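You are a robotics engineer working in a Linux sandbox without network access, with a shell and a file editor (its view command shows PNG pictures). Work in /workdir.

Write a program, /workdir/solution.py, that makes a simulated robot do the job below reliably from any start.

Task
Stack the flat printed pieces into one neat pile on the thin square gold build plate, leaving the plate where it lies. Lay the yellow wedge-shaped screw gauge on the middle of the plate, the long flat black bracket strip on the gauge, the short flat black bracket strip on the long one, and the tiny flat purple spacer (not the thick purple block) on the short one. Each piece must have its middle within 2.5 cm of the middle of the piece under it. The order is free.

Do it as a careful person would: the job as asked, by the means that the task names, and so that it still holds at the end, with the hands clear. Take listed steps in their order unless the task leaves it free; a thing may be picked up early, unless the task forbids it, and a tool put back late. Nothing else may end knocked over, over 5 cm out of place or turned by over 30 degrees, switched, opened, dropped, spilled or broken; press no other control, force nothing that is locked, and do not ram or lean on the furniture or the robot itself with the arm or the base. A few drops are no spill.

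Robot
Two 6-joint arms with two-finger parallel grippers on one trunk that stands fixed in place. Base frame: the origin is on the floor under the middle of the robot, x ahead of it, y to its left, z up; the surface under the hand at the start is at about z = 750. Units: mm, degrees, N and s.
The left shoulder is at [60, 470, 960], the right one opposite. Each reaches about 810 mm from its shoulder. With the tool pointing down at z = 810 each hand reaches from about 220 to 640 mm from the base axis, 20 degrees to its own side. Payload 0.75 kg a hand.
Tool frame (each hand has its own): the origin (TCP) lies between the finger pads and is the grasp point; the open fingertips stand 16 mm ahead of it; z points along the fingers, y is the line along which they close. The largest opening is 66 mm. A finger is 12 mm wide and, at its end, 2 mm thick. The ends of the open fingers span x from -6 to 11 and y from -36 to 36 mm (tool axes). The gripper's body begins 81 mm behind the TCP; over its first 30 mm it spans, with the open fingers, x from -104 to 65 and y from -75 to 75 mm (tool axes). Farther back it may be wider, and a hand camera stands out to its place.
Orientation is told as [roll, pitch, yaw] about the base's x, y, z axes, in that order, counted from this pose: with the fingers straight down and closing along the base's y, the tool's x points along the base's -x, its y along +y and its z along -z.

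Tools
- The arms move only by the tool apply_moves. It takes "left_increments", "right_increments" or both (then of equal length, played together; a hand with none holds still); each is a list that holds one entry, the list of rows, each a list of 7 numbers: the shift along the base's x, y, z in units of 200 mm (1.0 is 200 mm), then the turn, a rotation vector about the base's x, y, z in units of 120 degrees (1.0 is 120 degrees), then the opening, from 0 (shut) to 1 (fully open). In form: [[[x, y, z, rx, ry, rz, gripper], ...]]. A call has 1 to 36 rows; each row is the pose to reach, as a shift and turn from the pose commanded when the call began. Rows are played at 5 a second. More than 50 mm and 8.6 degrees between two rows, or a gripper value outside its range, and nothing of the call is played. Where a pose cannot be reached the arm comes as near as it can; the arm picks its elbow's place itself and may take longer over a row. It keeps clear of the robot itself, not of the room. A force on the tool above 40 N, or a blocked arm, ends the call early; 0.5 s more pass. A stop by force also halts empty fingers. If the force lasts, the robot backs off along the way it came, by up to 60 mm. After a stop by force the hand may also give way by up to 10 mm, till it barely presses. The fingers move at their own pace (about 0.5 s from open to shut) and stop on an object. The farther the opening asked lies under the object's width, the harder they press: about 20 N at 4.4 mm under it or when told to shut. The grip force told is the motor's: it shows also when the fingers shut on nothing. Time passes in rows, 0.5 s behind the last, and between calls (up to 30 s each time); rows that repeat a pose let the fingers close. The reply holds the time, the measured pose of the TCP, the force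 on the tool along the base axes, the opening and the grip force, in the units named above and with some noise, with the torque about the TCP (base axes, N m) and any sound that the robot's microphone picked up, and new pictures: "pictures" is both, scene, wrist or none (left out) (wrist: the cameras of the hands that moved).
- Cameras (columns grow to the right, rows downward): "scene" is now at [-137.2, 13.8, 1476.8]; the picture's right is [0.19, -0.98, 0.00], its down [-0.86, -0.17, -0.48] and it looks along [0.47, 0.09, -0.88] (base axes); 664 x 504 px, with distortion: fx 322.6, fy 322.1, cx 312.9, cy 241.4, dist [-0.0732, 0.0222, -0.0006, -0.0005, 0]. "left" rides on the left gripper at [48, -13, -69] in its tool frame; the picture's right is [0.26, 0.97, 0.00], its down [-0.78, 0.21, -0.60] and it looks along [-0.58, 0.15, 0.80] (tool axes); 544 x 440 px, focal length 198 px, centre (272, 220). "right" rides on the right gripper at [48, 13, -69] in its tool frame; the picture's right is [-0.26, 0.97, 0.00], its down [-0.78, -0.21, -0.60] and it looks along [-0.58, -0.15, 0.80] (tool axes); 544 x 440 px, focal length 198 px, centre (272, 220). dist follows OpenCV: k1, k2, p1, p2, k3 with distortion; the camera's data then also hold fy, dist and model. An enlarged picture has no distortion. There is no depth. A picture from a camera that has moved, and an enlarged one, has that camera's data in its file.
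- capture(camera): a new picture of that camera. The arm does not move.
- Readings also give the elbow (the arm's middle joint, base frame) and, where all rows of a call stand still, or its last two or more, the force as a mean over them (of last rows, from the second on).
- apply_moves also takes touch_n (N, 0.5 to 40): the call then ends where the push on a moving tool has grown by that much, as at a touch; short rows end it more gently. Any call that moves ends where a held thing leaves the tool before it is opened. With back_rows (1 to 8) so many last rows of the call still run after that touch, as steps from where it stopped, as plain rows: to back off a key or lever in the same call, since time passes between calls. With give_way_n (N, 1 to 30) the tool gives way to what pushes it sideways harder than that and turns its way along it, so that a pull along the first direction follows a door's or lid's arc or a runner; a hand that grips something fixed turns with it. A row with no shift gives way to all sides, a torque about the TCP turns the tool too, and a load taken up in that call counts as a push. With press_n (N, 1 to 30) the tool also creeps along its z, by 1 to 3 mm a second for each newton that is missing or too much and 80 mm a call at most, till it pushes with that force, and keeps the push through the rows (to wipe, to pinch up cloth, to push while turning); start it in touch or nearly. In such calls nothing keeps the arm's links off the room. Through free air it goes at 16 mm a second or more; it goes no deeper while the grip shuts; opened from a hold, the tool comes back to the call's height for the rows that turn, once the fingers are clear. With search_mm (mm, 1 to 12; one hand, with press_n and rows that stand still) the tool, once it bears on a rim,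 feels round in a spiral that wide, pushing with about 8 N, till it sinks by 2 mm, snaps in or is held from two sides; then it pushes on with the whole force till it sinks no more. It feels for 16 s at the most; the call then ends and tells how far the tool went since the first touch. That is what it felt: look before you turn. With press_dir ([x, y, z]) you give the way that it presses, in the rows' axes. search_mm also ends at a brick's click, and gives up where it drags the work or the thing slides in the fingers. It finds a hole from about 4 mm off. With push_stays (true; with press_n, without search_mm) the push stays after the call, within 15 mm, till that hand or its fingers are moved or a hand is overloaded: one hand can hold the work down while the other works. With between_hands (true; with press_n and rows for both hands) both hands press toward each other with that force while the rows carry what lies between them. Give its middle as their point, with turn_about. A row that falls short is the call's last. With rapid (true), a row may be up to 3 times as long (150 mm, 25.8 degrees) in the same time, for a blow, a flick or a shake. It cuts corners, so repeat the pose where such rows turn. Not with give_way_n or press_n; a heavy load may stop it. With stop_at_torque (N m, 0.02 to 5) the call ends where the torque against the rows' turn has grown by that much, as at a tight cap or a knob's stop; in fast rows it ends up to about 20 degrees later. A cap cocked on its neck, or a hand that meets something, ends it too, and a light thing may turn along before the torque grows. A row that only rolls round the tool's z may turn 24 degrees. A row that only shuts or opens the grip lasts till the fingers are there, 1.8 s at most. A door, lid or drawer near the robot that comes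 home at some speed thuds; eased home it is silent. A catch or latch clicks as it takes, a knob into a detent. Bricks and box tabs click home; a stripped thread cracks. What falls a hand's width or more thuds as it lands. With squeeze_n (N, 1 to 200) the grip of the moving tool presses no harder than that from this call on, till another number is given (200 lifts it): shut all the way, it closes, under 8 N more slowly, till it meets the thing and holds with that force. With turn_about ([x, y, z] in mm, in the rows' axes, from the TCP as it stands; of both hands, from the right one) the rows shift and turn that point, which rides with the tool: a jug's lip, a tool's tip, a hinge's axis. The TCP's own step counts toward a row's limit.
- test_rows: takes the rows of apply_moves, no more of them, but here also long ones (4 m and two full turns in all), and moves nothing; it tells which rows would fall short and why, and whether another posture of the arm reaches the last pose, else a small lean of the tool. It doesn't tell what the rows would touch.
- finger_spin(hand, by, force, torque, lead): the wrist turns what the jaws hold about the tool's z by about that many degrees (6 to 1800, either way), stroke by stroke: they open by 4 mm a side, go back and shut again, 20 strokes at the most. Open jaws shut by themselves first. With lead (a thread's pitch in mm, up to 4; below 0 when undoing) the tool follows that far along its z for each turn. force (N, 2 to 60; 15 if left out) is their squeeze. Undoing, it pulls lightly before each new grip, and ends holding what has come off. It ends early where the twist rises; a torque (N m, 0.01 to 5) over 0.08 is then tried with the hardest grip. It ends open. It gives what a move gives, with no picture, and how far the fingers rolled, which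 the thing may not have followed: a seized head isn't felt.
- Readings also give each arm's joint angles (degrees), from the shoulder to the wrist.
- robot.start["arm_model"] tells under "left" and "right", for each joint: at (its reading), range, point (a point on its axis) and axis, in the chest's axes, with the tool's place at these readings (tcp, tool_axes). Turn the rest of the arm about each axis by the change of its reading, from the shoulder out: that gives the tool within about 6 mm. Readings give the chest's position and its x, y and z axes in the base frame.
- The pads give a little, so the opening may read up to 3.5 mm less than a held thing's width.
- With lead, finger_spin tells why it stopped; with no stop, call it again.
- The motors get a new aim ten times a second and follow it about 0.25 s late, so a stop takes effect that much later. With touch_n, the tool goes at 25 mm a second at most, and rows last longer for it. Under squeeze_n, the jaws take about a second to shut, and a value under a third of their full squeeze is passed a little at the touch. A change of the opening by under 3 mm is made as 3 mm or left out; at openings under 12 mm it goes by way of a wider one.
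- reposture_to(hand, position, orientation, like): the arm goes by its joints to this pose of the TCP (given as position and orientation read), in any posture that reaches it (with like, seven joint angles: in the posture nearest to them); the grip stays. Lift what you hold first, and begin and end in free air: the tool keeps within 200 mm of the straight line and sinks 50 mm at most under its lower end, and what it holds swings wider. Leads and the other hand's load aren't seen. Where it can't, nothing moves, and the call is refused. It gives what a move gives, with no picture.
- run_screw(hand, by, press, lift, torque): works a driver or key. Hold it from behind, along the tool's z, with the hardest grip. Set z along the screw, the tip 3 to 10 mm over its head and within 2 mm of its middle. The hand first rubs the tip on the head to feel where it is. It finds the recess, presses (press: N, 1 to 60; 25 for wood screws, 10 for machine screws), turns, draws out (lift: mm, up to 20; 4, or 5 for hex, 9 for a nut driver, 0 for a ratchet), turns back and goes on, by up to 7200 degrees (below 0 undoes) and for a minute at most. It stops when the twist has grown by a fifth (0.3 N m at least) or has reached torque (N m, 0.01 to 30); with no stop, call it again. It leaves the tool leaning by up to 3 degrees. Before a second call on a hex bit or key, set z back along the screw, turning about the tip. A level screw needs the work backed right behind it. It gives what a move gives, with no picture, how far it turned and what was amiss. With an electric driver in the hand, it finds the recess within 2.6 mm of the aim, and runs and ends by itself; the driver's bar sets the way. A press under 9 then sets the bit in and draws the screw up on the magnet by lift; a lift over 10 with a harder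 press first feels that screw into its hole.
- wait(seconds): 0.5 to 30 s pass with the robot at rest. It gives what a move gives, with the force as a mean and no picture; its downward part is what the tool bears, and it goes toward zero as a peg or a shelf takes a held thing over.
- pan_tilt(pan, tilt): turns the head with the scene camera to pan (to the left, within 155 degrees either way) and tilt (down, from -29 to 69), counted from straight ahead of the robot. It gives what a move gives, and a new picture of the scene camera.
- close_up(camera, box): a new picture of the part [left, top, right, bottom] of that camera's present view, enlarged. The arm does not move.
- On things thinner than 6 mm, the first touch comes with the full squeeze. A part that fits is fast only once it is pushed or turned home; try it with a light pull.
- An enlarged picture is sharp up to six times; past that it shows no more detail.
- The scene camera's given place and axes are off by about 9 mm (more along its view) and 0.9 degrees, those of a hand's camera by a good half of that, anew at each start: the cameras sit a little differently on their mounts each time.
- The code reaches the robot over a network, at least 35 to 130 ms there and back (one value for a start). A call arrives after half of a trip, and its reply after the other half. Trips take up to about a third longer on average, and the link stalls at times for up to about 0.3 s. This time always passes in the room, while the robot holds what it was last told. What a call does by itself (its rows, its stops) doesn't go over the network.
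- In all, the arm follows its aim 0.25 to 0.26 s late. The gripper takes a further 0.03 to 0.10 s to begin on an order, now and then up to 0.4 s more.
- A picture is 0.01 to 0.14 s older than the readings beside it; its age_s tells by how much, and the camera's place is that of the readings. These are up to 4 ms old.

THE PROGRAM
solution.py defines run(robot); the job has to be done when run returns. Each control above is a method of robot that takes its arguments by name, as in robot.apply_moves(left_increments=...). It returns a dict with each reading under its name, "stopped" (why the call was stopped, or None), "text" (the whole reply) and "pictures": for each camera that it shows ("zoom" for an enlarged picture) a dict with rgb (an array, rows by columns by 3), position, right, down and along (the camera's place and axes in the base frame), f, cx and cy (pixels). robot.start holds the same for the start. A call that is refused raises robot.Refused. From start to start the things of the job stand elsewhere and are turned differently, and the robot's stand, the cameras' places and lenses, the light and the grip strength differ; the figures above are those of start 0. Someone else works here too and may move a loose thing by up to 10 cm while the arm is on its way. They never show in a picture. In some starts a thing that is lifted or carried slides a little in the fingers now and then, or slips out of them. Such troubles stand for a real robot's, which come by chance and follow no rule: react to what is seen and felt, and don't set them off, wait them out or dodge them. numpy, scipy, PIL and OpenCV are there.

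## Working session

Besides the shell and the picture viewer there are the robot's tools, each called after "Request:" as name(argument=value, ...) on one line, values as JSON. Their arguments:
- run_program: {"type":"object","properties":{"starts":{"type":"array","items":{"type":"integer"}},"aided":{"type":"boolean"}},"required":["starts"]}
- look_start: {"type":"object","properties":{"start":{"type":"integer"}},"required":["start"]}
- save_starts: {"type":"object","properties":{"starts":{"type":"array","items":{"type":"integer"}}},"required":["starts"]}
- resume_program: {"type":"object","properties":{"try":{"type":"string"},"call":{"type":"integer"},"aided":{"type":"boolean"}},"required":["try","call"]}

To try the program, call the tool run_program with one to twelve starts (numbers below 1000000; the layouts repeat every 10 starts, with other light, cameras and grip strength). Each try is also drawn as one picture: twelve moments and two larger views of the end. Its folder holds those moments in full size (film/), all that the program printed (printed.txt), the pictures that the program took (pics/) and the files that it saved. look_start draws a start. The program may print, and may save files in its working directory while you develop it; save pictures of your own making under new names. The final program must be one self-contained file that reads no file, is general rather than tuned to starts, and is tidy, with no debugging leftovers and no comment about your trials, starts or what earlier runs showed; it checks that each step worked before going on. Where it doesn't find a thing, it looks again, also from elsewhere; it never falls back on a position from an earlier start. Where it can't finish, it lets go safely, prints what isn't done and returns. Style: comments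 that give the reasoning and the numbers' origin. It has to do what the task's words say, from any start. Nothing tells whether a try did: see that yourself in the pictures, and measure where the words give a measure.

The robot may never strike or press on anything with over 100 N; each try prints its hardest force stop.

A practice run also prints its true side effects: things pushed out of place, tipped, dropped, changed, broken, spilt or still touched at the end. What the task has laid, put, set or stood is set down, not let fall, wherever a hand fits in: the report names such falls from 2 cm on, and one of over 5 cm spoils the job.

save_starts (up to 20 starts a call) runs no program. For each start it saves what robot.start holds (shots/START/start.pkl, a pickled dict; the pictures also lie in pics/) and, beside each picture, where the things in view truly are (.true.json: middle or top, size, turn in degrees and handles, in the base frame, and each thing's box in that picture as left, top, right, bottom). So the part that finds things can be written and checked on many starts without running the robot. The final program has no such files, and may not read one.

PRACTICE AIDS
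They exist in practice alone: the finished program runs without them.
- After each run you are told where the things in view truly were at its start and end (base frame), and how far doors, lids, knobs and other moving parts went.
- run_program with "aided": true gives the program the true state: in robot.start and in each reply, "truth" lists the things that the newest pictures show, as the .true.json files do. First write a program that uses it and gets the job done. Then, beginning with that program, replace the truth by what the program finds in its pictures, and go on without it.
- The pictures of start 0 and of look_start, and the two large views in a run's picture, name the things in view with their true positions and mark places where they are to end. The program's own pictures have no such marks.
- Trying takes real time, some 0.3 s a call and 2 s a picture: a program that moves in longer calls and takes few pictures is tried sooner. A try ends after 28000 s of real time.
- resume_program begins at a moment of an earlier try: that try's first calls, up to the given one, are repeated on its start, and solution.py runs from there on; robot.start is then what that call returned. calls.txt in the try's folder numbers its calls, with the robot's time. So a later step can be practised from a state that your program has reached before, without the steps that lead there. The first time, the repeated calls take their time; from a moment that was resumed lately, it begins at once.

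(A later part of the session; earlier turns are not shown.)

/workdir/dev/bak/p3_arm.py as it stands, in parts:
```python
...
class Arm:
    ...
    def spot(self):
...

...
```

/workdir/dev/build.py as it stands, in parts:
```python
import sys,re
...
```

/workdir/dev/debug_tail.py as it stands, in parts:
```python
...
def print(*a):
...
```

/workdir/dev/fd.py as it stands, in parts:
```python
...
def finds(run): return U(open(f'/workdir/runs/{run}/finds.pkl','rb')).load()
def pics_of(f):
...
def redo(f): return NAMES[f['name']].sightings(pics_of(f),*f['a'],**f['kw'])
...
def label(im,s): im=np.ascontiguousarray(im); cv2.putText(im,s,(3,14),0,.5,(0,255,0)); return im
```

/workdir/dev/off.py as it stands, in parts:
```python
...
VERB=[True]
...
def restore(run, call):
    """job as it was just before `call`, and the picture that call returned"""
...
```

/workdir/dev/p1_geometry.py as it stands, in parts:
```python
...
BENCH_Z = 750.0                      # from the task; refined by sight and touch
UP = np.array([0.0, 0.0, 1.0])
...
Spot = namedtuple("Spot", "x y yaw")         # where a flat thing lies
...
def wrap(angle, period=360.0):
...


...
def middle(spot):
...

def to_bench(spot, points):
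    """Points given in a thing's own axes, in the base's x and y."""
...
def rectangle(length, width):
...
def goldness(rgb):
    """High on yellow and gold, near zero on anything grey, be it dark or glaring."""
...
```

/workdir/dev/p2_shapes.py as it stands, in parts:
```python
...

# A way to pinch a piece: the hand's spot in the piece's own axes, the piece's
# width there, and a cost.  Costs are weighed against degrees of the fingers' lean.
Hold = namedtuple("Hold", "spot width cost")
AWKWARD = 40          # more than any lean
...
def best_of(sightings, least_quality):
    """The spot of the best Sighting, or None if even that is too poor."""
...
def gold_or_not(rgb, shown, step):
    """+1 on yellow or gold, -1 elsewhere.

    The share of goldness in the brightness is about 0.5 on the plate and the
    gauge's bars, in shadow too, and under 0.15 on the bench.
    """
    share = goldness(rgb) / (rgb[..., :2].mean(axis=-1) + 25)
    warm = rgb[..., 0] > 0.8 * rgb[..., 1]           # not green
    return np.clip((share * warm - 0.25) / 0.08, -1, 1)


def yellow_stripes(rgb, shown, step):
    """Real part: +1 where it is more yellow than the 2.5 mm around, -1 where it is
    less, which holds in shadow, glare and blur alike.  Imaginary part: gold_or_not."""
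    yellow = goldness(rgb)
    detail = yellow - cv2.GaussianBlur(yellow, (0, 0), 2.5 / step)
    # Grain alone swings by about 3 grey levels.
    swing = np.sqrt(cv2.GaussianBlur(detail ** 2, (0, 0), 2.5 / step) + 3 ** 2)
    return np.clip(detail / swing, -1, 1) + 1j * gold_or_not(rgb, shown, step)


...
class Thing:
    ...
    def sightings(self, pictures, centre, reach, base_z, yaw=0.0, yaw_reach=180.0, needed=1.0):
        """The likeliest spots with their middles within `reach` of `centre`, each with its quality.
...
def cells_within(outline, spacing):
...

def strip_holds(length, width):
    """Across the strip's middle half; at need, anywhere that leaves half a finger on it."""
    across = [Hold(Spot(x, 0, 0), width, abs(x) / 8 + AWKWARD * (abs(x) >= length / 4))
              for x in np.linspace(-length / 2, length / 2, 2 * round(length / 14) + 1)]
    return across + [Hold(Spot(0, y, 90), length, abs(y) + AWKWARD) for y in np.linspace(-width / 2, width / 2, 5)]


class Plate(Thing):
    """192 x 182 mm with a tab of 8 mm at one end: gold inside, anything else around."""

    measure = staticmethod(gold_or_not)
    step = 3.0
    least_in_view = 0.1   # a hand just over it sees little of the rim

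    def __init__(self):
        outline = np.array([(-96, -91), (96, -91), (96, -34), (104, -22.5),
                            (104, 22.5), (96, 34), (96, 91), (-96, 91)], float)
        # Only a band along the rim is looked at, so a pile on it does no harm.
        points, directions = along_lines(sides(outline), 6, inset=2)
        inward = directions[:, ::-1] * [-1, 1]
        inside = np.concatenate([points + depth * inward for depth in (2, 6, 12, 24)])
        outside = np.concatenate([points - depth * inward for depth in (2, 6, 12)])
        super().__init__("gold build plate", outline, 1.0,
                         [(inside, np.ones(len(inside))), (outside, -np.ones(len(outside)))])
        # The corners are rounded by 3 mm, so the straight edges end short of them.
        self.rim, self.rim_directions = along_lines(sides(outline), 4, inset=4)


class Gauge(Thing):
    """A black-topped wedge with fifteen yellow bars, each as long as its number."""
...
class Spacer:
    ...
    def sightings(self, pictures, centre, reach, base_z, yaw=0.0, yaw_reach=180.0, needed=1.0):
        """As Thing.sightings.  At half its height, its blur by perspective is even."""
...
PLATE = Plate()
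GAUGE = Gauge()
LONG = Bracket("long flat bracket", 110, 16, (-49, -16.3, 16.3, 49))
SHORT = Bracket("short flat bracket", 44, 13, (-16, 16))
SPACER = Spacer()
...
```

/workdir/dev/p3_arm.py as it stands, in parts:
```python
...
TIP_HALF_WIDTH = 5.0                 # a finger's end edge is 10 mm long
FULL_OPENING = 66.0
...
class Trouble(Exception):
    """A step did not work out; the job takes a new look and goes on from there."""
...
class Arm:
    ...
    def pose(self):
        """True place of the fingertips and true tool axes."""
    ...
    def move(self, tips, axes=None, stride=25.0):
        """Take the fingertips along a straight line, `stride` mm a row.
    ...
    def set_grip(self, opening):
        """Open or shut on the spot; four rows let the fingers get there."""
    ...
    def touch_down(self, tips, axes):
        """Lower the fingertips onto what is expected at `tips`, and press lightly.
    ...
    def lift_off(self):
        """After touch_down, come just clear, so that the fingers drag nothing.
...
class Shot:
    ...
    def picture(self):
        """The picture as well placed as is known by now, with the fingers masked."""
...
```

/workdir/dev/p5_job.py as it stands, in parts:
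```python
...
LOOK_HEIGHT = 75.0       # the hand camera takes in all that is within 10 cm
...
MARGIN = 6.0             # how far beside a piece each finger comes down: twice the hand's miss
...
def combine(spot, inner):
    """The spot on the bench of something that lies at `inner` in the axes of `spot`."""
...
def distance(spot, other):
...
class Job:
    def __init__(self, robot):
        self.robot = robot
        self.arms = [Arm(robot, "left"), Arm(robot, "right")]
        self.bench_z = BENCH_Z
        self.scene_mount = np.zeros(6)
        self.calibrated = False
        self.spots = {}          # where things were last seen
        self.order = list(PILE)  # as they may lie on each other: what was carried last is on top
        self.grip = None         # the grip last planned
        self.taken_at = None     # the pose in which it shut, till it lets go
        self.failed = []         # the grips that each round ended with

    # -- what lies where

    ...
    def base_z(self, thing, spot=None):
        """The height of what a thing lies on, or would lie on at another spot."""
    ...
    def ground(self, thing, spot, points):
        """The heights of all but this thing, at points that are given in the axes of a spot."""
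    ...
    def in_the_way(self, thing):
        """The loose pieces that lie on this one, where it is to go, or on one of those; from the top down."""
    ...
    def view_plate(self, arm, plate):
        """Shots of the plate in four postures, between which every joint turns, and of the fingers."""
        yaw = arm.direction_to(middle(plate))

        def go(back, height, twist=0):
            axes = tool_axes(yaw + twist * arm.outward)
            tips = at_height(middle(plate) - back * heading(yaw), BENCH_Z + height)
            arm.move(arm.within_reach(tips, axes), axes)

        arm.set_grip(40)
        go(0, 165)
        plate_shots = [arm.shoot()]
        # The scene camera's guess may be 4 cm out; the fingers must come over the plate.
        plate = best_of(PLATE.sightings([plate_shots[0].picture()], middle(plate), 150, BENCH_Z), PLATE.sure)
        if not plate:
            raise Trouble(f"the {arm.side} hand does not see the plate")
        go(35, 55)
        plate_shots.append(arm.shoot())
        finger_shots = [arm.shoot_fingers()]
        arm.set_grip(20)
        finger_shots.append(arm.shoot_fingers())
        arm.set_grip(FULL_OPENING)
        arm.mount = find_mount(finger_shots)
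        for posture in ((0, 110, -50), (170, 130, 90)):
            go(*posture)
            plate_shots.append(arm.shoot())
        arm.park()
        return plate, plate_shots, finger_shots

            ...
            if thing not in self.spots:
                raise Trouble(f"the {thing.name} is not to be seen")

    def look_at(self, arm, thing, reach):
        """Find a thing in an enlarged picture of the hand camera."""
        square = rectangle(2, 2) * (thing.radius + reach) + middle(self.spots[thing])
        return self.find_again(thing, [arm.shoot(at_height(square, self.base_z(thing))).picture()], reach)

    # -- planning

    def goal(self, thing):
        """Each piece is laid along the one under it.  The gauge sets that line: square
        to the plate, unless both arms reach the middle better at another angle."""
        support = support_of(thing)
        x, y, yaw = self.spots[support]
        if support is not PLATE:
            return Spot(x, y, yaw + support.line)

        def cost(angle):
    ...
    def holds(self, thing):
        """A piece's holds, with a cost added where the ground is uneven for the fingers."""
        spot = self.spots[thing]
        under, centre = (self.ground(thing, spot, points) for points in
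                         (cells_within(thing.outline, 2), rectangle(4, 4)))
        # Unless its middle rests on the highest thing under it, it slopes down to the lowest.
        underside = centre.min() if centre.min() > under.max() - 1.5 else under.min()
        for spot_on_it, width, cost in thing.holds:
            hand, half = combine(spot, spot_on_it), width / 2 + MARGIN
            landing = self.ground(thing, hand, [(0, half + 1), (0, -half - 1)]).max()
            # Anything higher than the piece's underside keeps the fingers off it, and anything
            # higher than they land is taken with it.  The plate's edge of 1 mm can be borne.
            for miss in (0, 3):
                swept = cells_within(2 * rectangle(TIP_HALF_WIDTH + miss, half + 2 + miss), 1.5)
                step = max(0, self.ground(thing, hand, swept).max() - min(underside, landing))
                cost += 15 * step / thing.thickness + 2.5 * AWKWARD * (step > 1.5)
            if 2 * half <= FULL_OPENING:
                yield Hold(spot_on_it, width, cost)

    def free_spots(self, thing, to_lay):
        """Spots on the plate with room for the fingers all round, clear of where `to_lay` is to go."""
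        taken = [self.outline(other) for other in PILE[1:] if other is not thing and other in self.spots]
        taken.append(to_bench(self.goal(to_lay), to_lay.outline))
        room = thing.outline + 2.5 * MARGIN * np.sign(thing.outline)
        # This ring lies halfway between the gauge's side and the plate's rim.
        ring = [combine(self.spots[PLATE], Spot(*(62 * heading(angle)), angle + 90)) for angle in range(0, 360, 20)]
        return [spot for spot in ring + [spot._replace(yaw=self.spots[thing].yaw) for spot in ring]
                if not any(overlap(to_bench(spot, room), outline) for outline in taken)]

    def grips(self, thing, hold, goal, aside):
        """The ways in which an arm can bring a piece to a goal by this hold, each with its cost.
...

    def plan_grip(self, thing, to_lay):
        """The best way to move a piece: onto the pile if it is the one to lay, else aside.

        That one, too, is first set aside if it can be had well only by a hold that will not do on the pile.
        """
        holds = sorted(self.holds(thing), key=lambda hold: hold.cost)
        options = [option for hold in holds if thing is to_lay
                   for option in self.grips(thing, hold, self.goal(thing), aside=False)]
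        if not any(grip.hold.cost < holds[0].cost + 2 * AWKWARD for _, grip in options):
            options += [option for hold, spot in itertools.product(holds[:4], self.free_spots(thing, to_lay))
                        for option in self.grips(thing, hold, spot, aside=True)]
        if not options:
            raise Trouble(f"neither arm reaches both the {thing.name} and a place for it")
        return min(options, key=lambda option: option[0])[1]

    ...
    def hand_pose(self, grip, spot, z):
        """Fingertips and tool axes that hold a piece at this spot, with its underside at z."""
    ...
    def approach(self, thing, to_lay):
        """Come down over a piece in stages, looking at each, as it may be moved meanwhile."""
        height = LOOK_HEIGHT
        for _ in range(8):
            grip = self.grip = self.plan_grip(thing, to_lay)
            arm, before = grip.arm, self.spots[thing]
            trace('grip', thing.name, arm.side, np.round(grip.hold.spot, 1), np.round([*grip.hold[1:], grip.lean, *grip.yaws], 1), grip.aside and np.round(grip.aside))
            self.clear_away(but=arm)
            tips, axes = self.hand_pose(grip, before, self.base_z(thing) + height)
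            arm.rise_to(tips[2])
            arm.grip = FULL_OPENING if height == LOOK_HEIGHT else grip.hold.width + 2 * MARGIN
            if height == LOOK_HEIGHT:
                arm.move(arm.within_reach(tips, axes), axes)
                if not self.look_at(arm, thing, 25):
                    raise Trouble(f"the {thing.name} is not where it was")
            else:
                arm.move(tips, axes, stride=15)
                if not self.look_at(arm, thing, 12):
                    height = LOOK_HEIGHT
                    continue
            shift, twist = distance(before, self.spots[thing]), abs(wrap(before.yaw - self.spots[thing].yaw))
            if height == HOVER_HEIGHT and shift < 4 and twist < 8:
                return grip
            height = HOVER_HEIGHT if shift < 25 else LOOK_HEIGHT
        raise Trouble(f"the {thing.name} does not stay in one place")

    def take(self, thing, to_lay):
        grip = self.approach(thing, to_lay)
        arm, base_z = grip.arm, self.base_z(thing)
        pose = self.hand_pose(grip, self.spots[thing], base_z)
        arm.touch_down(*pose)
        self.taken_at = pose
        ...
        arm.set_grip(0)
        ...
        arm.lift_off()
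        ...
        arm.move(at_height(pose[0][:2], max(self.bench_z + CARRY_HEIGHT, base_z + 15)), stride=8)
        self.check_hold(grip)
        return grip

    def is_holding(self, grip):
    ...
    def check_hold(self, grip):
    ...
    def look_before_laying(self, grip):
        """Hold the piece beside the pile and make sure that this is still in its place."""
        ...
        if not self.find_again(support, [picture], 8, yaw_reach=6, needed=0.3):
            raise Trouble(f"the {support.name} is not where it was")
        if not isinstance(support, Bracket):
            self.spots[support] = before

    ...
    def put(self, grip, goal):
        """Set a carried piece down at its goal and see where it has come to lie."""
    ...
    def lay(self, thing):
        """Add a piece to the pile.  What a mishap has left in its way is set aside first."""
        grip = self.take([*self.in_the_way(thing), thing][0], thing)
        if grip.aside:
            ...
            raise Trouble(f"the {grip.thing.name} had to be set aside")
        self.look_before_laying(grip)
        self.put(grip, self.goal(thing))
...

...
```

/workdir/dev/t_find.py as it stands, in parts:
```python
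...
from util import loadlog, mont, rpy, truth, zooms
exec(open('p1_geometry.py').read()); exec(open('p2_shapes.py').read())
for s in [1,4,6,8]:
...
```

```bash
cd /workdir; grep -n "mount\|calib\|   left\|   right" runs/018_start35/trace.txt | cut -c1-220 | head; python3 dev/ev.py 018_start35 0 190 | cut -c1-170; echo; grep "best\|PRINT\|mount\|calib" runs/018_start38/trace.txt | head -14 | cut -c1-150
```

```text
12:[20] mount [-3.2 -0.4  5.   0.1 -0.1  0.3] [[64, 64], [44, 52]]
19:[35] mount [-6.8 -4.3  8.8 -0.1 -0.2 -0.1] [[64, 64], [64, 60]]
23:[41] calib 0 [364.5  -1.9  92.6 745.6  -3.2  -7.3 -30.4  -0.3  -0.2   0.4] [[0, 128, 0, 0, 105, 0, 64, 64, 142, 114, 118, 65, 64, 64, 142, 112, 104, 61], [0, 76, 0, 0, 92, 0, 41, 53, 68, 35, 78, 39, 64, 62, 77, 50, 59
24:[41] calib 90 [365.6  -2.6 182.5 749.   -2.9 -10.5  19.9   0.1  -0.2   0.5] [[0, 131, 0, 0, 103, 0, 64, 64, 136, 107, 115, 68, 64, 64, 131, 97, 98, 60], [0, 131, 0, 0, 103, 0, 42, 53, 110, 91, 115, 58, 64, 61, 131, 97
25:[41]    left [-0.32  0.61 -0.58  0.16 -2.09  0.73] [-3.3 -1.3  3.7 -0.1  0.2 -0.1]
26:[41]    right [-1.04  0.24 -0.38  1.13 -0.78  4.42] [-6.7 -4.5  8.7 -0.2 -0.2 -0.1]
      T gauge [396, 195, 751] -90 0 [750, 753] | plate [352, 0, 751] -87 0 [750, 751] | long [326, -318, 751] 0 0 [750, 752] | short [398, 125, 751] 0 0 [750, 752] | spac
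41 anywhere spacer [392.6 -158.6 0. ] 0.88
41 anywhere short [408.8 121.8 -0.3] 0.86
41 anywhere long [333.9 -319.3 -0.5] 0.87
41 anywhere gauge [400. 191.6 -90.3] 0.76
41 grip gauge left [0.7 -4.3 9. ] [28.8 0. 0. -81.3 2.5] None
43 again gauge 25 [400. 191.6 -90.3] 749 -> None best [399.3, 193.4, -89.7], 0.41
43 PRINT the gauge is not where it was.
54 grip gauge left [0.7 -4.3 9. ] [28.8 0. 0. -81.2 -177.5] None
56 again gauge 25 [399.5 191.5 -90.2] 749 -> [399.1 194. -89.8] 0.64
56 grip gauge left [0.7 -4.3 9. ] [28.8 0. 0. -80.8 -177.5] None
      T gauge [396, 194, 752] -85 0 [750, 753]
69 shut 28.3 22.5 [-0.3 1.2 -1.3]
      T gauge [343, 25, 780] 178 1 [778, 782]
75 again plate 8 [365.8 -2.4 182.5] 749 -> None best [363.5, -2.4, 182.4], 0.19
75 PRINT the plate is not where it was.
      T gauge [398, 192, 752] -85 0 [750, 754]
92 eased [1.3 -1.9 -0.8] 28.3
      T gauge [399, 191, 751] -86 0 [750, 753]
105 anywhere gauge [402.1 186.9 -85.6] 0.81
105 grip gauge left [0.7 -4.3 189. ] [28.8 0. 0. 103.4 2.5] None
107 again gauge 25 [402.1 186.9 -85.6] 749 -> None best [395.6, 212.1, -86. ], 0.22
107 PRINT the gauge is not where it was.
118 grip gauge left [0.7 -4.3 9. ] [28.8 0. 0. -76.5 -177.6] None
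120 again gauge 25 [402.1 187. -85.5] 749 -> [401.3 189.1 -85.6] 0.8
120 grip gauge left [0.7 -4.3 9. ] [28.8 0. 0. -76.6 -177.6] None
      T gauge [401, 190, 752] -85 0 [750, 753]
137 shut 29.2 22 [2.1 -1.4 -1.4]
      T gauge [343, 26, 778] 173 1 [776, 780]
143 again plate 8 [366. -2.2 182.4] 749 -> None best [363. , -2.2, 181.6], 0.27
143 PRINT the plate is not where it was.
      T gauge [402, 190, 753] -86 0 [751, 755]
161 eased [2.3 -1.4 -0.4] 29.2
      T gauge [401, 190, 751] -86 0 [750, 753]
174 anywhere gauge [405. 186.2 -85.6] 0.83
174 grip gauge left [0.7 -4.3 189. ] [28.8 0. 0. 103.4 2.4] None
176 again gauge 25 [405. 186.2 -85.6] 749 -> None best [397.5, 211.3, -86. ], 0.26
176 PRINT the gauge is not where it was.
187 grip gauge left [0.7 -4.3 9. ] [28.8 0. 0. -76.6 -177.6] None
189 again gauge 25 [405. 186.3 -85.6] 749 -> [404.6 188.4 -85.4] 0.71
189 grip gauge left [0.7 -4.3 9. ] [28.8 0. 0. -76.4 -177.6] None

[11]    best (array([ 457.2,  -17.3, -176.4]), np.float64(0.77))
[14]    best (array([453.9, -30.3, -88.1]), np.float64(0.51))
[20] mount [-0.6  9.2  8.2  0.1  0.  -0.1] [[64, 64], [64, 64]]
[29]    best (array([459.7, -22.3,  94.5]), np.float64(0.44))
[29] PRINT Taking a new look: the right hand does not see the plate.
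[38]    best (array([ 458. ,  -17.3, -176.8]), np.float64(0.78))
[41]    best (array([468.9, -20.6, 180.9]), np.float64(0.81))
[47] mount [-1.   8.5  8.7 -0.2  0.  -0.4] [[64, 64], [64, 64]]
[56]    best (array([458.9, -22.3,  94.5]), np.float64(0.45))
[56] PRINT Taking a new look: the right hand does not see the plate.
[65]    best (array([ 458. ,  -17.3, -176.4]), np.float64(0.78))
[68]    best (array([ 471.2,  -19.1, -178.1]), np.float64(0.86))
[74] mount [-0.1  8.9  8.2 -0.1 -0.   0. ] [[64, 64], [64, 59]]
[83]    best (array([456.7, -22.3,  93.5]), np.float64(0.47))
```

```bash
cd /workdir/dev; cat > t.py <<'E'
exec(open('/workdir/dev/fd.py').read())
VERB[0]=False
ims=[]
for run,calls in (('018_start35',(43,56,75,107,143)),('018_start38',(29,))):
    fs=finds(run)
    for c in calls:
        f=[f for f in fs if f['call']==c][0]; p=pics_of(f)[0]
        ims.append(label(p.rgb[:,:,::-1].copy(),f'{run} {c}'))
cv2.imwrite('m.png',np.vstack([np.hstack(ims[:3]),np.hstack(ims[3:])]))
E
python3 t.py
```

```text
(no output)
```

View /workdir/dev/m.png

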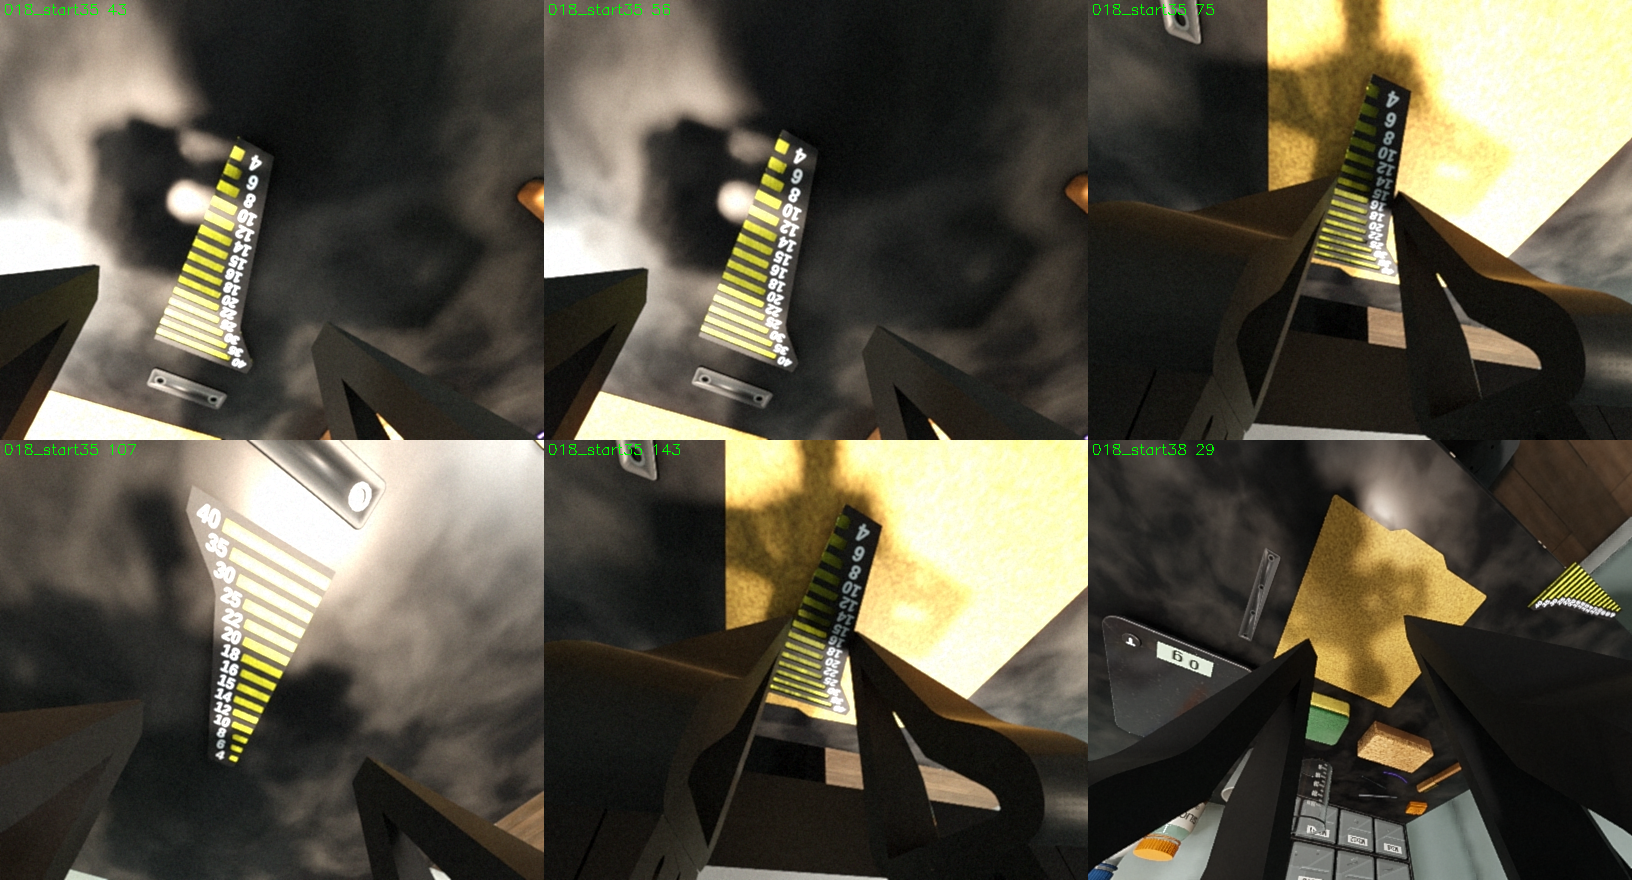

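```bash
cd /workdir/dev; cat > evg.py <<'E'
exec(open('/workdir/dev/fd.py').read())
VERB[0]=False
from multiprocessing import Pool
name=sys.argv[1]; T={'gauge':GAUGE,'plate':PLATE,'long':LONG,'short':SHORT,'spacer':SPACER}[name]
if len(sys.argv)>2: exec(open(sys.argv[2]).read())
def one(run):
    out=[]; seen=set()
    for f in finds(run):
        if f['name']!=T.name or T.name not in f['truth']: continue
        wide=np.max(f['a'][1])>60
        if wide and len(f['pics'])>1: continue
        tr=f['truth'][T.name]
        key=(len(f['pics']),np.max(f['a'][1]),tuple(np.round(f['pics'][0][1]/10)),tuple(np.round(f['pics'][0][2].ravel(),1)),tuple(np.round(np.array(f['a'][0])/10)),str([np.round(np.array(v[0])/10) for v in f['truth'].values()]))
        if key in seen: continue
        seen.add(key)
        r=redo(f)
        if not r: out.append((0,False,run[:3]+run[9:],f['call'],len(f['pics']),np.max(f['a'][1]),np.linalg.norm(np.array(f['a'][0])-tr[0][:2]),0)); continue
        b=max(r,key=lambda s:s.quality); c=to_bench(b.spot,(0,7.5 if T is GAUGE else 0))
        d=np.linalg.norm(c-tr[0][:2]); ok=d<(30 if wide else 16) and abs(wrap(b.spot.yaw-tr[1],90 if T is PLATE else 360 if T is GAUGE else 180))<10
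        out.append((round(b.quality,2),ok,run[:3]+run[9:],f['call'],len(f['pics']),np.max(f['a'][1]),round(np.linalg.norm(np.array(f['a'][0])-tr[0][:2])),round(d)))
    return out
runs=[r.split('/')[-1] for r in sorted(glob.glob('/workdir/runs/0*')) if int(r.split('/')[-1][:3])>=14 and glob.glob(r+'/finds.pkl')]
with Pool(2) as p: res=sum(p.map(one,runs,1),[])
fmt=lambda r:f"{r[0]:.2f} {r[2]}:{r[3]} n{r[4]} r{r[5]:.0f} from{r[6]:.0f} d{r[7]}"
Tr=sorted([r for r in res if r[1]]); Fa=sorted([r for r in res if not r[1]],reverse=True)
print(len(Tr),'true; pct',np.percentile([r[0] for r in Tr],[5,25,50])); print(' | '.join(map(fmt,Tr[:14])))
print(len(Fa),'false'); print(' | '.join(map(fmt,Fa[:8])))
print('missed though near',' | '.join(fmt(r) for r in Fa if r[6]<r[5]+4)[:900])
E
cat > v1.py <<'E'
def gold_or_not(rgb, shown, step):
    share = goldness(rgb) / (rgb[..., :2].mean(axis=-1) + 25)
    share += 0.2 * np.clip((rgb[..., 1] - 230) / 20, 0, 1)
    warm = rgb[..., 0] > 0.8 * rgb[..., 1]           # not green
    return np.clip((share * warm - 0.25) / 0.08, -1, 1)
def yellow_stripes(rgb, shown, step):
    yellow = rgb[..., 1] - 0.6 * rgb[..., 2]
    detail = yellow - cv2.GaussianBlur(yellow, (0, 0), 2.5 / step)
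    swing = np.sqrt(cv2.GaussianBlur(detail ** 2, (0, 0), 2.5 / step) + 3 ** 2)
    return np.clip(detail / swing, -1, 1) + 1j * gold_or_not(rgb, shown, step)
Plate.measure=staticmethod(gold_or_not); Gauge.measure=staticmethod(yellow_stripes)
E
time (for t in plate gauge; do echo == $t old; python3 evg.py $t; echo == $t new; python3 evg.py $t v1.py; done)
```

```text
== plate old
177 true; pct [0.48 0.69 0.86]
0.18 01835:456 n1 r8 from14 d11 | 0.19 01835:75 n1 r8 from14 d12 | 0.27 01835:143 n1 r8 from14 d11 | 0.44 01835:326 n1 r8 from14 d10 | 0.44 01838:29 n1 r150 from8 d6 | 0.45 01838:56 n1 r150 from10 d6 | 0.47 01733:14 n1 r150 from15 d8 | 0.47 01838:83 n1 r150 from13 d8 | 0.48 01638:29 n1 r150 from2 d8 | 0.48 01738:29 n1 r150 from2 d8 | 0.48 01835:14 n1 r150 from9 d19 | 0.50 01633:14 n1 r150 from15 d7 | 0.51 01838:14 n1 r150 from12 d8 | 0.52 01633:29 n1 r150 from8 d11
1 false
0.48 01422:29 n1 r150 from10 d31
missed though near 0.48 01422:29 n1 r150 from10 d31
== plate new
177 true; pct [0.52 0.73 0.86]
0.44 01838:29 n1 r150 from8 d6 | 0.45 01838:56 n1 r150 from10 d6 | 0.47 01633:14 n1 r150 from15 d8 | 0.47 01733:14 n1 r150 from15 d8 | 0.47 01838:83 n1 r150 from13 d8 | 0.48 01638:29 n1 r150 from2 d8 | 0.48 01738:29 n1 r150 from2 d8 | 0.51 01838:14 n1 r150 from12 d8 | 0.52 01633:29 n1 r150 from8 d11 | 0.52 01733:29 n1 r150 from8 d11 | 0.52 01738:14 n1 r150 from12 d2 | 0.53 01423:14 n1 r150 from15 d5 | 0.54 0149:29 n1 r150 from8 d20 | 0.55 01638:14 n1 r150 from11 d2
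1 false
0.49 01422:29 n1 r150 from10 d31
missed though near 0.49 01422:29 n1 r150 from10 d31
== gauge old
306 true; pct [0.61 0.77 0.82]
0.22 01636:616 n6 r12 from10 d14 | 0.41 01835:43 n1 r25 from5 d11 | 0.48 01631:228 n6 r12 from10 d10 | 0.48 01631:241 n6 r12 from18 d10 | 0.55 01738:41 n6 r10 from22 d14 | 0.56 01835:58 n1 r12 from3 d10 | 0.58 01736:106 n6 r10 from17 d13 | 0.58 01736:106 n6 r10 from21 d12 | 0.58 01835:41 n6 r10 from14 d11 | 0.58 01836:75 n6 r10 from18 d13 | 0.58 01836:75 n6 r10 from21 d11 | 0.59 01738:75 n6 r10 from15 d12 | 0.59 01835:354 n6 r10 from19 d11 | 0.59 01838:131 n6 r10 from17 d15
47 false
0.71 01835:238 n6 r10 from18 d17 | 0.68 01835:41 n6 r10 from17 d16 | 0.57 01736:73 n6 r10 from24 d17 | 0.46 01831:294 n6 r12 from16 d19 | 0.34 01835:420 n1 r25 from6 d18 | 0.31 01835:356 n1 r25 from5 d22 | 0.26 01835:489 n1 r25 from6 d22 | 0.26 01835:176 n1 r25 from5 d22
missed though near 0.34 01835:420 n1 r25 from6 d18 | 0.31 01835:356 n1 r25 from5 d22 | 0.26 01835:489 n1 r25 from6 d22 | 0.26 01835:176 n1 r25 from5 d22 | 0.23 01636:640 n1 r100 from76 d111 | 0.22 01835:107 n1 r25 from5 d22 | 0.22 01636:675 n1 r100 from76 d115 | 0.17 01835:240 n1 r25 from6 d22
== gauge new
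315 true; pct [0.59 0.75 0.83]
0.26 01636:616 n6 r12 from10 d13 | 0.47 01835:240 n1 r25 from6 d11 | 0.50 01631:228 n6 r12 from10 d11 | 0.50 01631:241 n6 r12 from18 d10 | 0.50 01831:239 n6 r12 from8 d11 | 0.54 01831:294 n6 r12 from16 d9 | 0.56 01838:131 n6 r10 from17 d15 | 0.56 01838:131 n6 r10 from20 d12 | 0.57 01736:106 n6 r10 from17 d13 | 0.57 01736:106 n6 r10 from21 d12 | 0.57 01738:41 n6 r10 from22 d14 | 0.57 01738:75 n6 r10 from15 d12 | 0.57 01835:107 n1 r25 from5 d10 | 0.57 01836:75 n6 r10 from21 d11
38 false
0.60 01736:73 n6 r10 from24 d18 | 0.27 01636:640 n1 r100 from76 d111 | 0.26 01831:294 n6 r10 from179 d186 | 0.26 01636:675 n1 r100 from76 d111 | 0.26 01636:657 n1 r100 from277 d215 | 0.26 01636:622 n1 r100 from277 d215 | 0.25 01636:638 n1 r100 from195 d114 | 0.25 01636:628 n1 r100 from148 d204
missed though near 0.27 01636:640 n1 r100 from76 d111 | 0.26 01636:675 n1 r100 from76 d111
real	3m14.390s
user	6m6.855s
sys	0m13.656s
```

```bash
cd /workdir; awk -F'[][]' '$2>=112 && $2<=145' runs/018_start36/trace.txt | grep -v "   J\|best\|down" | cut -c1-150 | sed 's/flat bracket//' | head -40
```

```text
[113] again long  25 [346.3 -46.7 -72.5] 749.2 -> [343.8 -45.3 -73. ]
[113] grip long  left [-55.   0.   0.] [ 16.   46.9   0.  -73.  -67.2] [389. -22. 113.]
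[117]    TRUTH screw gauge [335.0, -57.0, 753.0] -94.0 0 [751.0, 754.0]
[117]    TRUTH gold build plate [330.0, -48.0, 751.0] 173.0 0 [750.0, 751.0]
[117]    TRUTH long  [343.0, -52.0, 755.0] 107.0 15 [751.0, 759.0]
[118] again long  12 [343.8 -45.3 -73. ] 749.2 -> None
[118] grip long  left [-55.   0.   0.] [ 16.   46.9   0.  -73.  -67.2] [389. -22. 113.]
[121] again long  25 [343.8 -45.3 -73. ] 749.2 -> [345.6 -54.4 -72.9]
[121] grip long  right [ 55.   0. 180.] [ 16.   46.9   0.  107.1  92.8] [393. -43.  93.]
[126] again long  12 [345.6 -54.4 -72.9] 749.2 -> None
[126] grip long  right [ 55.   0. 180.] [ 16.   46.9   0.  107.1  92.8] [393. -43.  93.]
[129] again long  25 [345.6 -54.4 -72.9] 749.2 -> [345.  -51.3 -73.3]
[129] grip long  right [  0.   0. 180.] [ 16.  245.    0.  106.7  94.6] None
[131] again long  12 [345.  -51.3 -73.3] 749.2 -> [344.8 -52.  -73.3]
[136] ready [0.3 0.5 5.1] [-5.4, -7.9, 4.8]
[137] touch right [1.3 0.8 4.7] 0.41 [-5.3, -8.3, 6.3] [ 0.4  0.1 -0.2]
[138] touch right [ 0.9 -0.4  2. ] 2.68 [-8.0, -12.1, 5.0] [ 0.1  0.1 -0.2]
[139] touch right [ 1.  -0.3  1.9] 0.1 [-5.8, -8.4, 5.2] [ 0.1  0.1 -0.2]
[140] touch right [ 1.1 -0.2  1.9] 0.0 [-5.3, -8.8, 5.6] [ 0.1  0.1 -0.2]
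[141]    TRUTH screw gauge [336.0, -57.0, 753.0] -94.0 0 [751.0, 754.0]
[141]    TRUTH long  [343.0, -51.0, 755.0] 107.0 15 [751.0, 759.0]
[141] touch right [1.2 0.  1.9] 0.0 [-6.4, -10.3, 8.0] [ 0.2  0.1 -0.2]
[142]    TRUTH screw gauge [336.0, -56.0, 753.0] -94.0 0 [751.0, 754.0]
[142] touch right [1.4 0.5 1.8] 0.11 [-7.9, -12.4, 10.4] [ 0.3  0.1 -0.2]
[143] eased back [1.5 0.6 1.9] [-6.1, -9.3, 4.5]
[144]    TRUTH screw gauge [338.0, -55.0, 753.0] -95.0 0 [751.0, 754.0]
[144]    TRUTH gold build plate [331.0, -47.0, 751.0] 173.0 0 [750.0, 751.0]
[144]    TRUTH long  [350.0, -48.0, 757.0] 107.0 37 [751.0, 763.0]
[144] shut 5.3 24.9 [2.9 2.3 6.2]
[145]    TRUTH gold build plate [330.0, -48.0, 751.0] 173.0 0 [750.0, 751.0]
[145]    TRUTH long  [349.0, -48.0, 759.0] 107.0 91 [751.0, 767.0]
[145] liftoff 6.06
[145] opened [350.7 -48.3 761.4]
```

```bash
cd /workdir/dev; python3 - <<'E'
def sub(path, old, new, count=1):
    s=open(path).read(); assert s.count(old)>=1, (path, old[:60]); assert count!=1 or s.count(old)==1,(path,old[:60],s.count(old))
    open(path,'w').write(s.replace(old,new))
def between(path, a, b, new):
    s=open(path).read(); i=s.index(a); j=s.index(b,i); open(path,'w').write(s[:i]+new+s[j:])
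P='p2_shapes.py'
sub(P,'''    gauge's bars, in shadow too, and under 0.15 on the bench.
    """
    share = goldness(rgb) / (rgb[..., :2].mean(axis=-1) + 25)
''','''    gauge's bars, in shadow too, and under 0.15 on the bench.  Overexposure
    washes it out, so a pale yellow counts where the picture is nearly white.
    """
    share = goldness(rgb) / (rgb[..., :2].mean(axis=-1) + 25)
    share += 0.2 * np.clip((rgb[..., 1] - 230) / 20, 0, 1)
''')
between(P,'''    """Real part: +1 where it is more yellow''','''    detail = yellow''','''    """Real part: +1 where it is a brighter yellow than the 2.5 mm around, -1 where it
    is duller, which holds in shadow, glare and blur alike.  Imaginary part: gold_or_not."""
    yellow = rgb[..., 1] - 0.6 * rgb[..., 2]
''')
between(P,"def strip_holds(","class Plate(",'''def strip_holds(length, width):
    """Across a strip's middle half.  At need: across an end, lengthwise with at least
    half a finger on it, or, last, beyond an end, to nudge it along."""
    last = length / 2 - 4
    holds = [Hold(Spot(x, 0, 0), width, abs(x) / 8 + AWKWARD * (abs(x) > length / 4))
             for x in np.linspace(-last, last, 2 * round(last / 7) + 1)]
    for y in np.linspace(-width / 2, width / 2, 5):
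        holds.append(Hold(Spot(0, y, 90), length, AWKWARD + abs(y)))
        holds += [Hold(Spot(end * (length / 2 + 12), y, 90), 0, AWKWARD + 10 + abs(y)) for end in (1, -1)]
    return holds


''')
sub(P,'''# A way to pinch a piece: the hand's spot in the piece's own axes, the piece's
# width there, and a cost.  Costs are weighed against degrees of the fingers' lean.''','''# A way to pinch a piece: the hand's spot in the piece's own axes, the piece's
# width there, and a cost, which is weighed against degrees of the fingers' lean.
# With no width, shut fingers come down beside the piece and push it by opening.''')

P='p5_job.py'
sub(P,'''        self.failed = []         # the grips that each round ended with
''','''        self.failed = []         # the grips that each round ended with
        self.missed = {}         # where a hand camera has looked for things in vain
''')
sub(P,'''        plate = best_of(PLATE.sightings([plate_shots[0].picture()], middle(plate), 150, BENCH_Z), PLATE.sure)
''','''        # The camera is still degrees off, so the plate matches only about half as well as later.
        plate = best_of(PLATE.sightings([plate_shots[0].picture()], middle(plate), 150, BENCH_Z), 0.25)
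''')
sub(P,'''    # -- planning
''','''    def doubt(self, thing):
        """A hand camera misses a thing, so the scene camera is to look for it.  If that has
        been done, and it was found in the same place, the hand is merely dazzled and may go on."""
        if thing not in self.missed or distance(self.missed[thing], self.spots[thing]) > 5:
            self.missed[thing] = self.spots[thing]
            raise Trouble(f"the {thing.name} is not seen where it was")

    # -- planning
''')
between(P,"        for spot_on_it, width, cost in thing.holds:","    def free_spots",'''        for spot_on_it, width, cost in thing.holds:
            hand, opening = combine(spot, spot_on_it), width + 2 * MARGIN
            landing = self.ground(thing, hand, [(0, opening / 2 + 1), (0, -opening / 2 - 1)]).max()
            # Anything higher than the piece's underside keeps the fingers off it, and anything
            # higher than they land is taken with it.  The plate's edge of 1 mm can be borne.
            for miss in (0, 3):
                swept = rectangle(2 * (TIP_HALF_WIDTH + miss), (opening if width else FULL_OPENING) + 4 + 2 * miss)
                step = max(0, self.ground(thing, hand, cells_within(swept, 1.5)).max() - min(underside, landing))
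                cost += 15 * step / thing.thickness + 3 * AWKWARD * (step > 1.5)
            if opening <= FULL_OPENING:
                yield Hold(spot_on_it, width, cost)

''')
between(P,"    def plan_grip(","        if not options:",'''    def plan_grip(self, thing, to_lay):
        """The best way to move a piece: onto the pile if it is the one to lay, else aside.

        The one to lay goes aside, too, if no good hold takes it straight to the
        pile.  That costs more each time, so that it does not go on for ever.
        """
        holds = sorted(self.holds(thing), key=lambda hold: hold.cost)
        options = [option for hold in holds if thing is to_lay and hold.width
                   for option in self.grips(thing, hold, self.goal(thing), aside=False)]
        detour = 1.5 * AWKWARD * (1 + sum(grip.thing is thing and bool(grip.aside) for grip in self.failed))
        for hold in holds[:5]:
            for spot in self.free_spots(thing, to_lay) if hold.width else [self.spots[thing]]:
                options += [(cost + detour, grip) for cost, grip in self.grips(thing, hold, spot, aside=True)]
''')
sub(P,'''        height = LOOK_HEIGHT
        for _ in range(8):''','''        height, missed_from_near = LOOK_HEIGHT, False
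        for _ in range(8):''')
sub(P,'''                    raise Trouble(f"the {thing.name} is not where it was")
''','''                    self.doubt(thing)
''')
sub(P,'''                if not self.look_at(arm, thing, 12):
                    height = LOOK_HEIGHT
''','''                if not self.look_at(arm, thing, 12) and not missed_from_near:
                    # The fingers may hide it.  If it still shows from higher up, that will do.
                    height, missed_from_near = LOOK_HEIGHT, True
''')
sub(P,'''            raise Trouble(f"the {support.name} is not where it was")
''','''            self.doubt(support)
''')
between(P,"    def take(self","        arm, base_z = grip.arm",'''    def nudge(self, grip):
        """Push a piece that offers no hold along its length, by opening the fingers at its end."""
        arm, thing = grip.arm, grip.thing
        arm.set_grip(0)
        arm.touch_down(*self.hand_pose(grip, self.spots[thing], self.base_z(thing)))
        arm.set_grip(FULL_OPENING)
        arm.lift_off()
        arm.move(arm.pose()[0] + 15 * UP, stride=5)
        way = FULL_OPENING / 2 - 10
        self.spots[thing] = combine(self.spots[thing], Spot(-np.sign(grip.hold.spot.x) * way, 0, 0))

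    def take(self, grip):
        thing = grip.thing
''')
sub(P,'''        self.check_hold(grip)
        return grip
''','''        self.check_hold(grip)
''')
between(P,"        grip = self.take([*self","        self.look_before_laying(grip)",'''        grip = self.approach([*self.in_the_way(thing), thing][0], thing)
        if not grip.hold.width:
            self.nudge(grip)
            raise Trouble(f"the {grip.thing.name} had to be nudged")
        self.take(grip)
        if grip.aside:
            self.put(grip, grip.aside)
            raise Trouble(f"the {grip.thing.name} had to be set aside")
''')
E
cat > t.py <<'E'
exec(open('/workdir/dev/fd.py').read())
VERB[0]=False
for run,call,thing,lay in [('018_start36',131,LONG,LONG),('017_start31',184,SHORT,LONG),('017_start36',180,LONG,LONG),('017_start36',390,SHORT,SHORT),('017_start38',160,LONG,LONG),('016_start36',272,SHORT,SHORT),('016_start36',43,GAUGE,GAUGE),('016_start36',78,LONG,LONG),('016_start36',198,SHORT,SHORT),('017_start31',80,LONG,LONG)]:
    job,pic,log=restore(run,call); t0=time.time(); g=job.plan_grip(thing,lay)
    print(run,call,thing.name,g.arm.side,np.round(g.hold.spot,1),np.round(g.hold[1:],1),g.lean,np.round(g.yaws),g.aside and np.round(g.aside),round(time.time()-t0,2))
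E
python3 t.py; python3 build.py ROUNDS=14 "EXPERIMENT='e4'"
```

```text
018_start36 131 long flat bracket right [-67.   8.  90.] [ 0. 58.] 0 [17. 17.] [345. -51. -73.] 0.27
017_start31 184 short flat bracket right [ 0.  0. 90.] [44. 40.] 0 [13. 18.] [377. -46. 108.] 0.25
017_start36 180 long flat bracket right [67.  4. 90.] [ 0. 54.] 0 [16. 16.] [348. -47. -74.] 0.26
017_start36 390 short flat bracket left [ 34.    6.5 270. ] [ 0.  56.5] 0 [-5. -5.] [317. -29.  85.] 0.23
017_start38 160 long flat bracket right [67.  0. 90.] [ 0. 50.] 15 [72. 72.] [465. -49. -18.] 0.29
016_start36 272 short flat bracket right [  0.    6.5 270. ] [44.  46.5] 0 [-9.  4.] None 0.22
016_start36 43 screw gauge left [-15.1  -6.8   9. ] [23.8  2. ] 0 [-81. -87.] None 0.14
016_start36 78 long flat bracket right [0. 0. 0.] [16.  0.] 0 [-0. 96.] None 0.27
016_start36 198 short flat bracket left [-6.  0.  0.] [13.   0.8] 3 [ -0. -85.] None 0.28
017_start31 80 long flat bracket right [14.6  0.   0. ] [16.   1.8] 0 [-0. 87.] None 0.28
1605 lines
```

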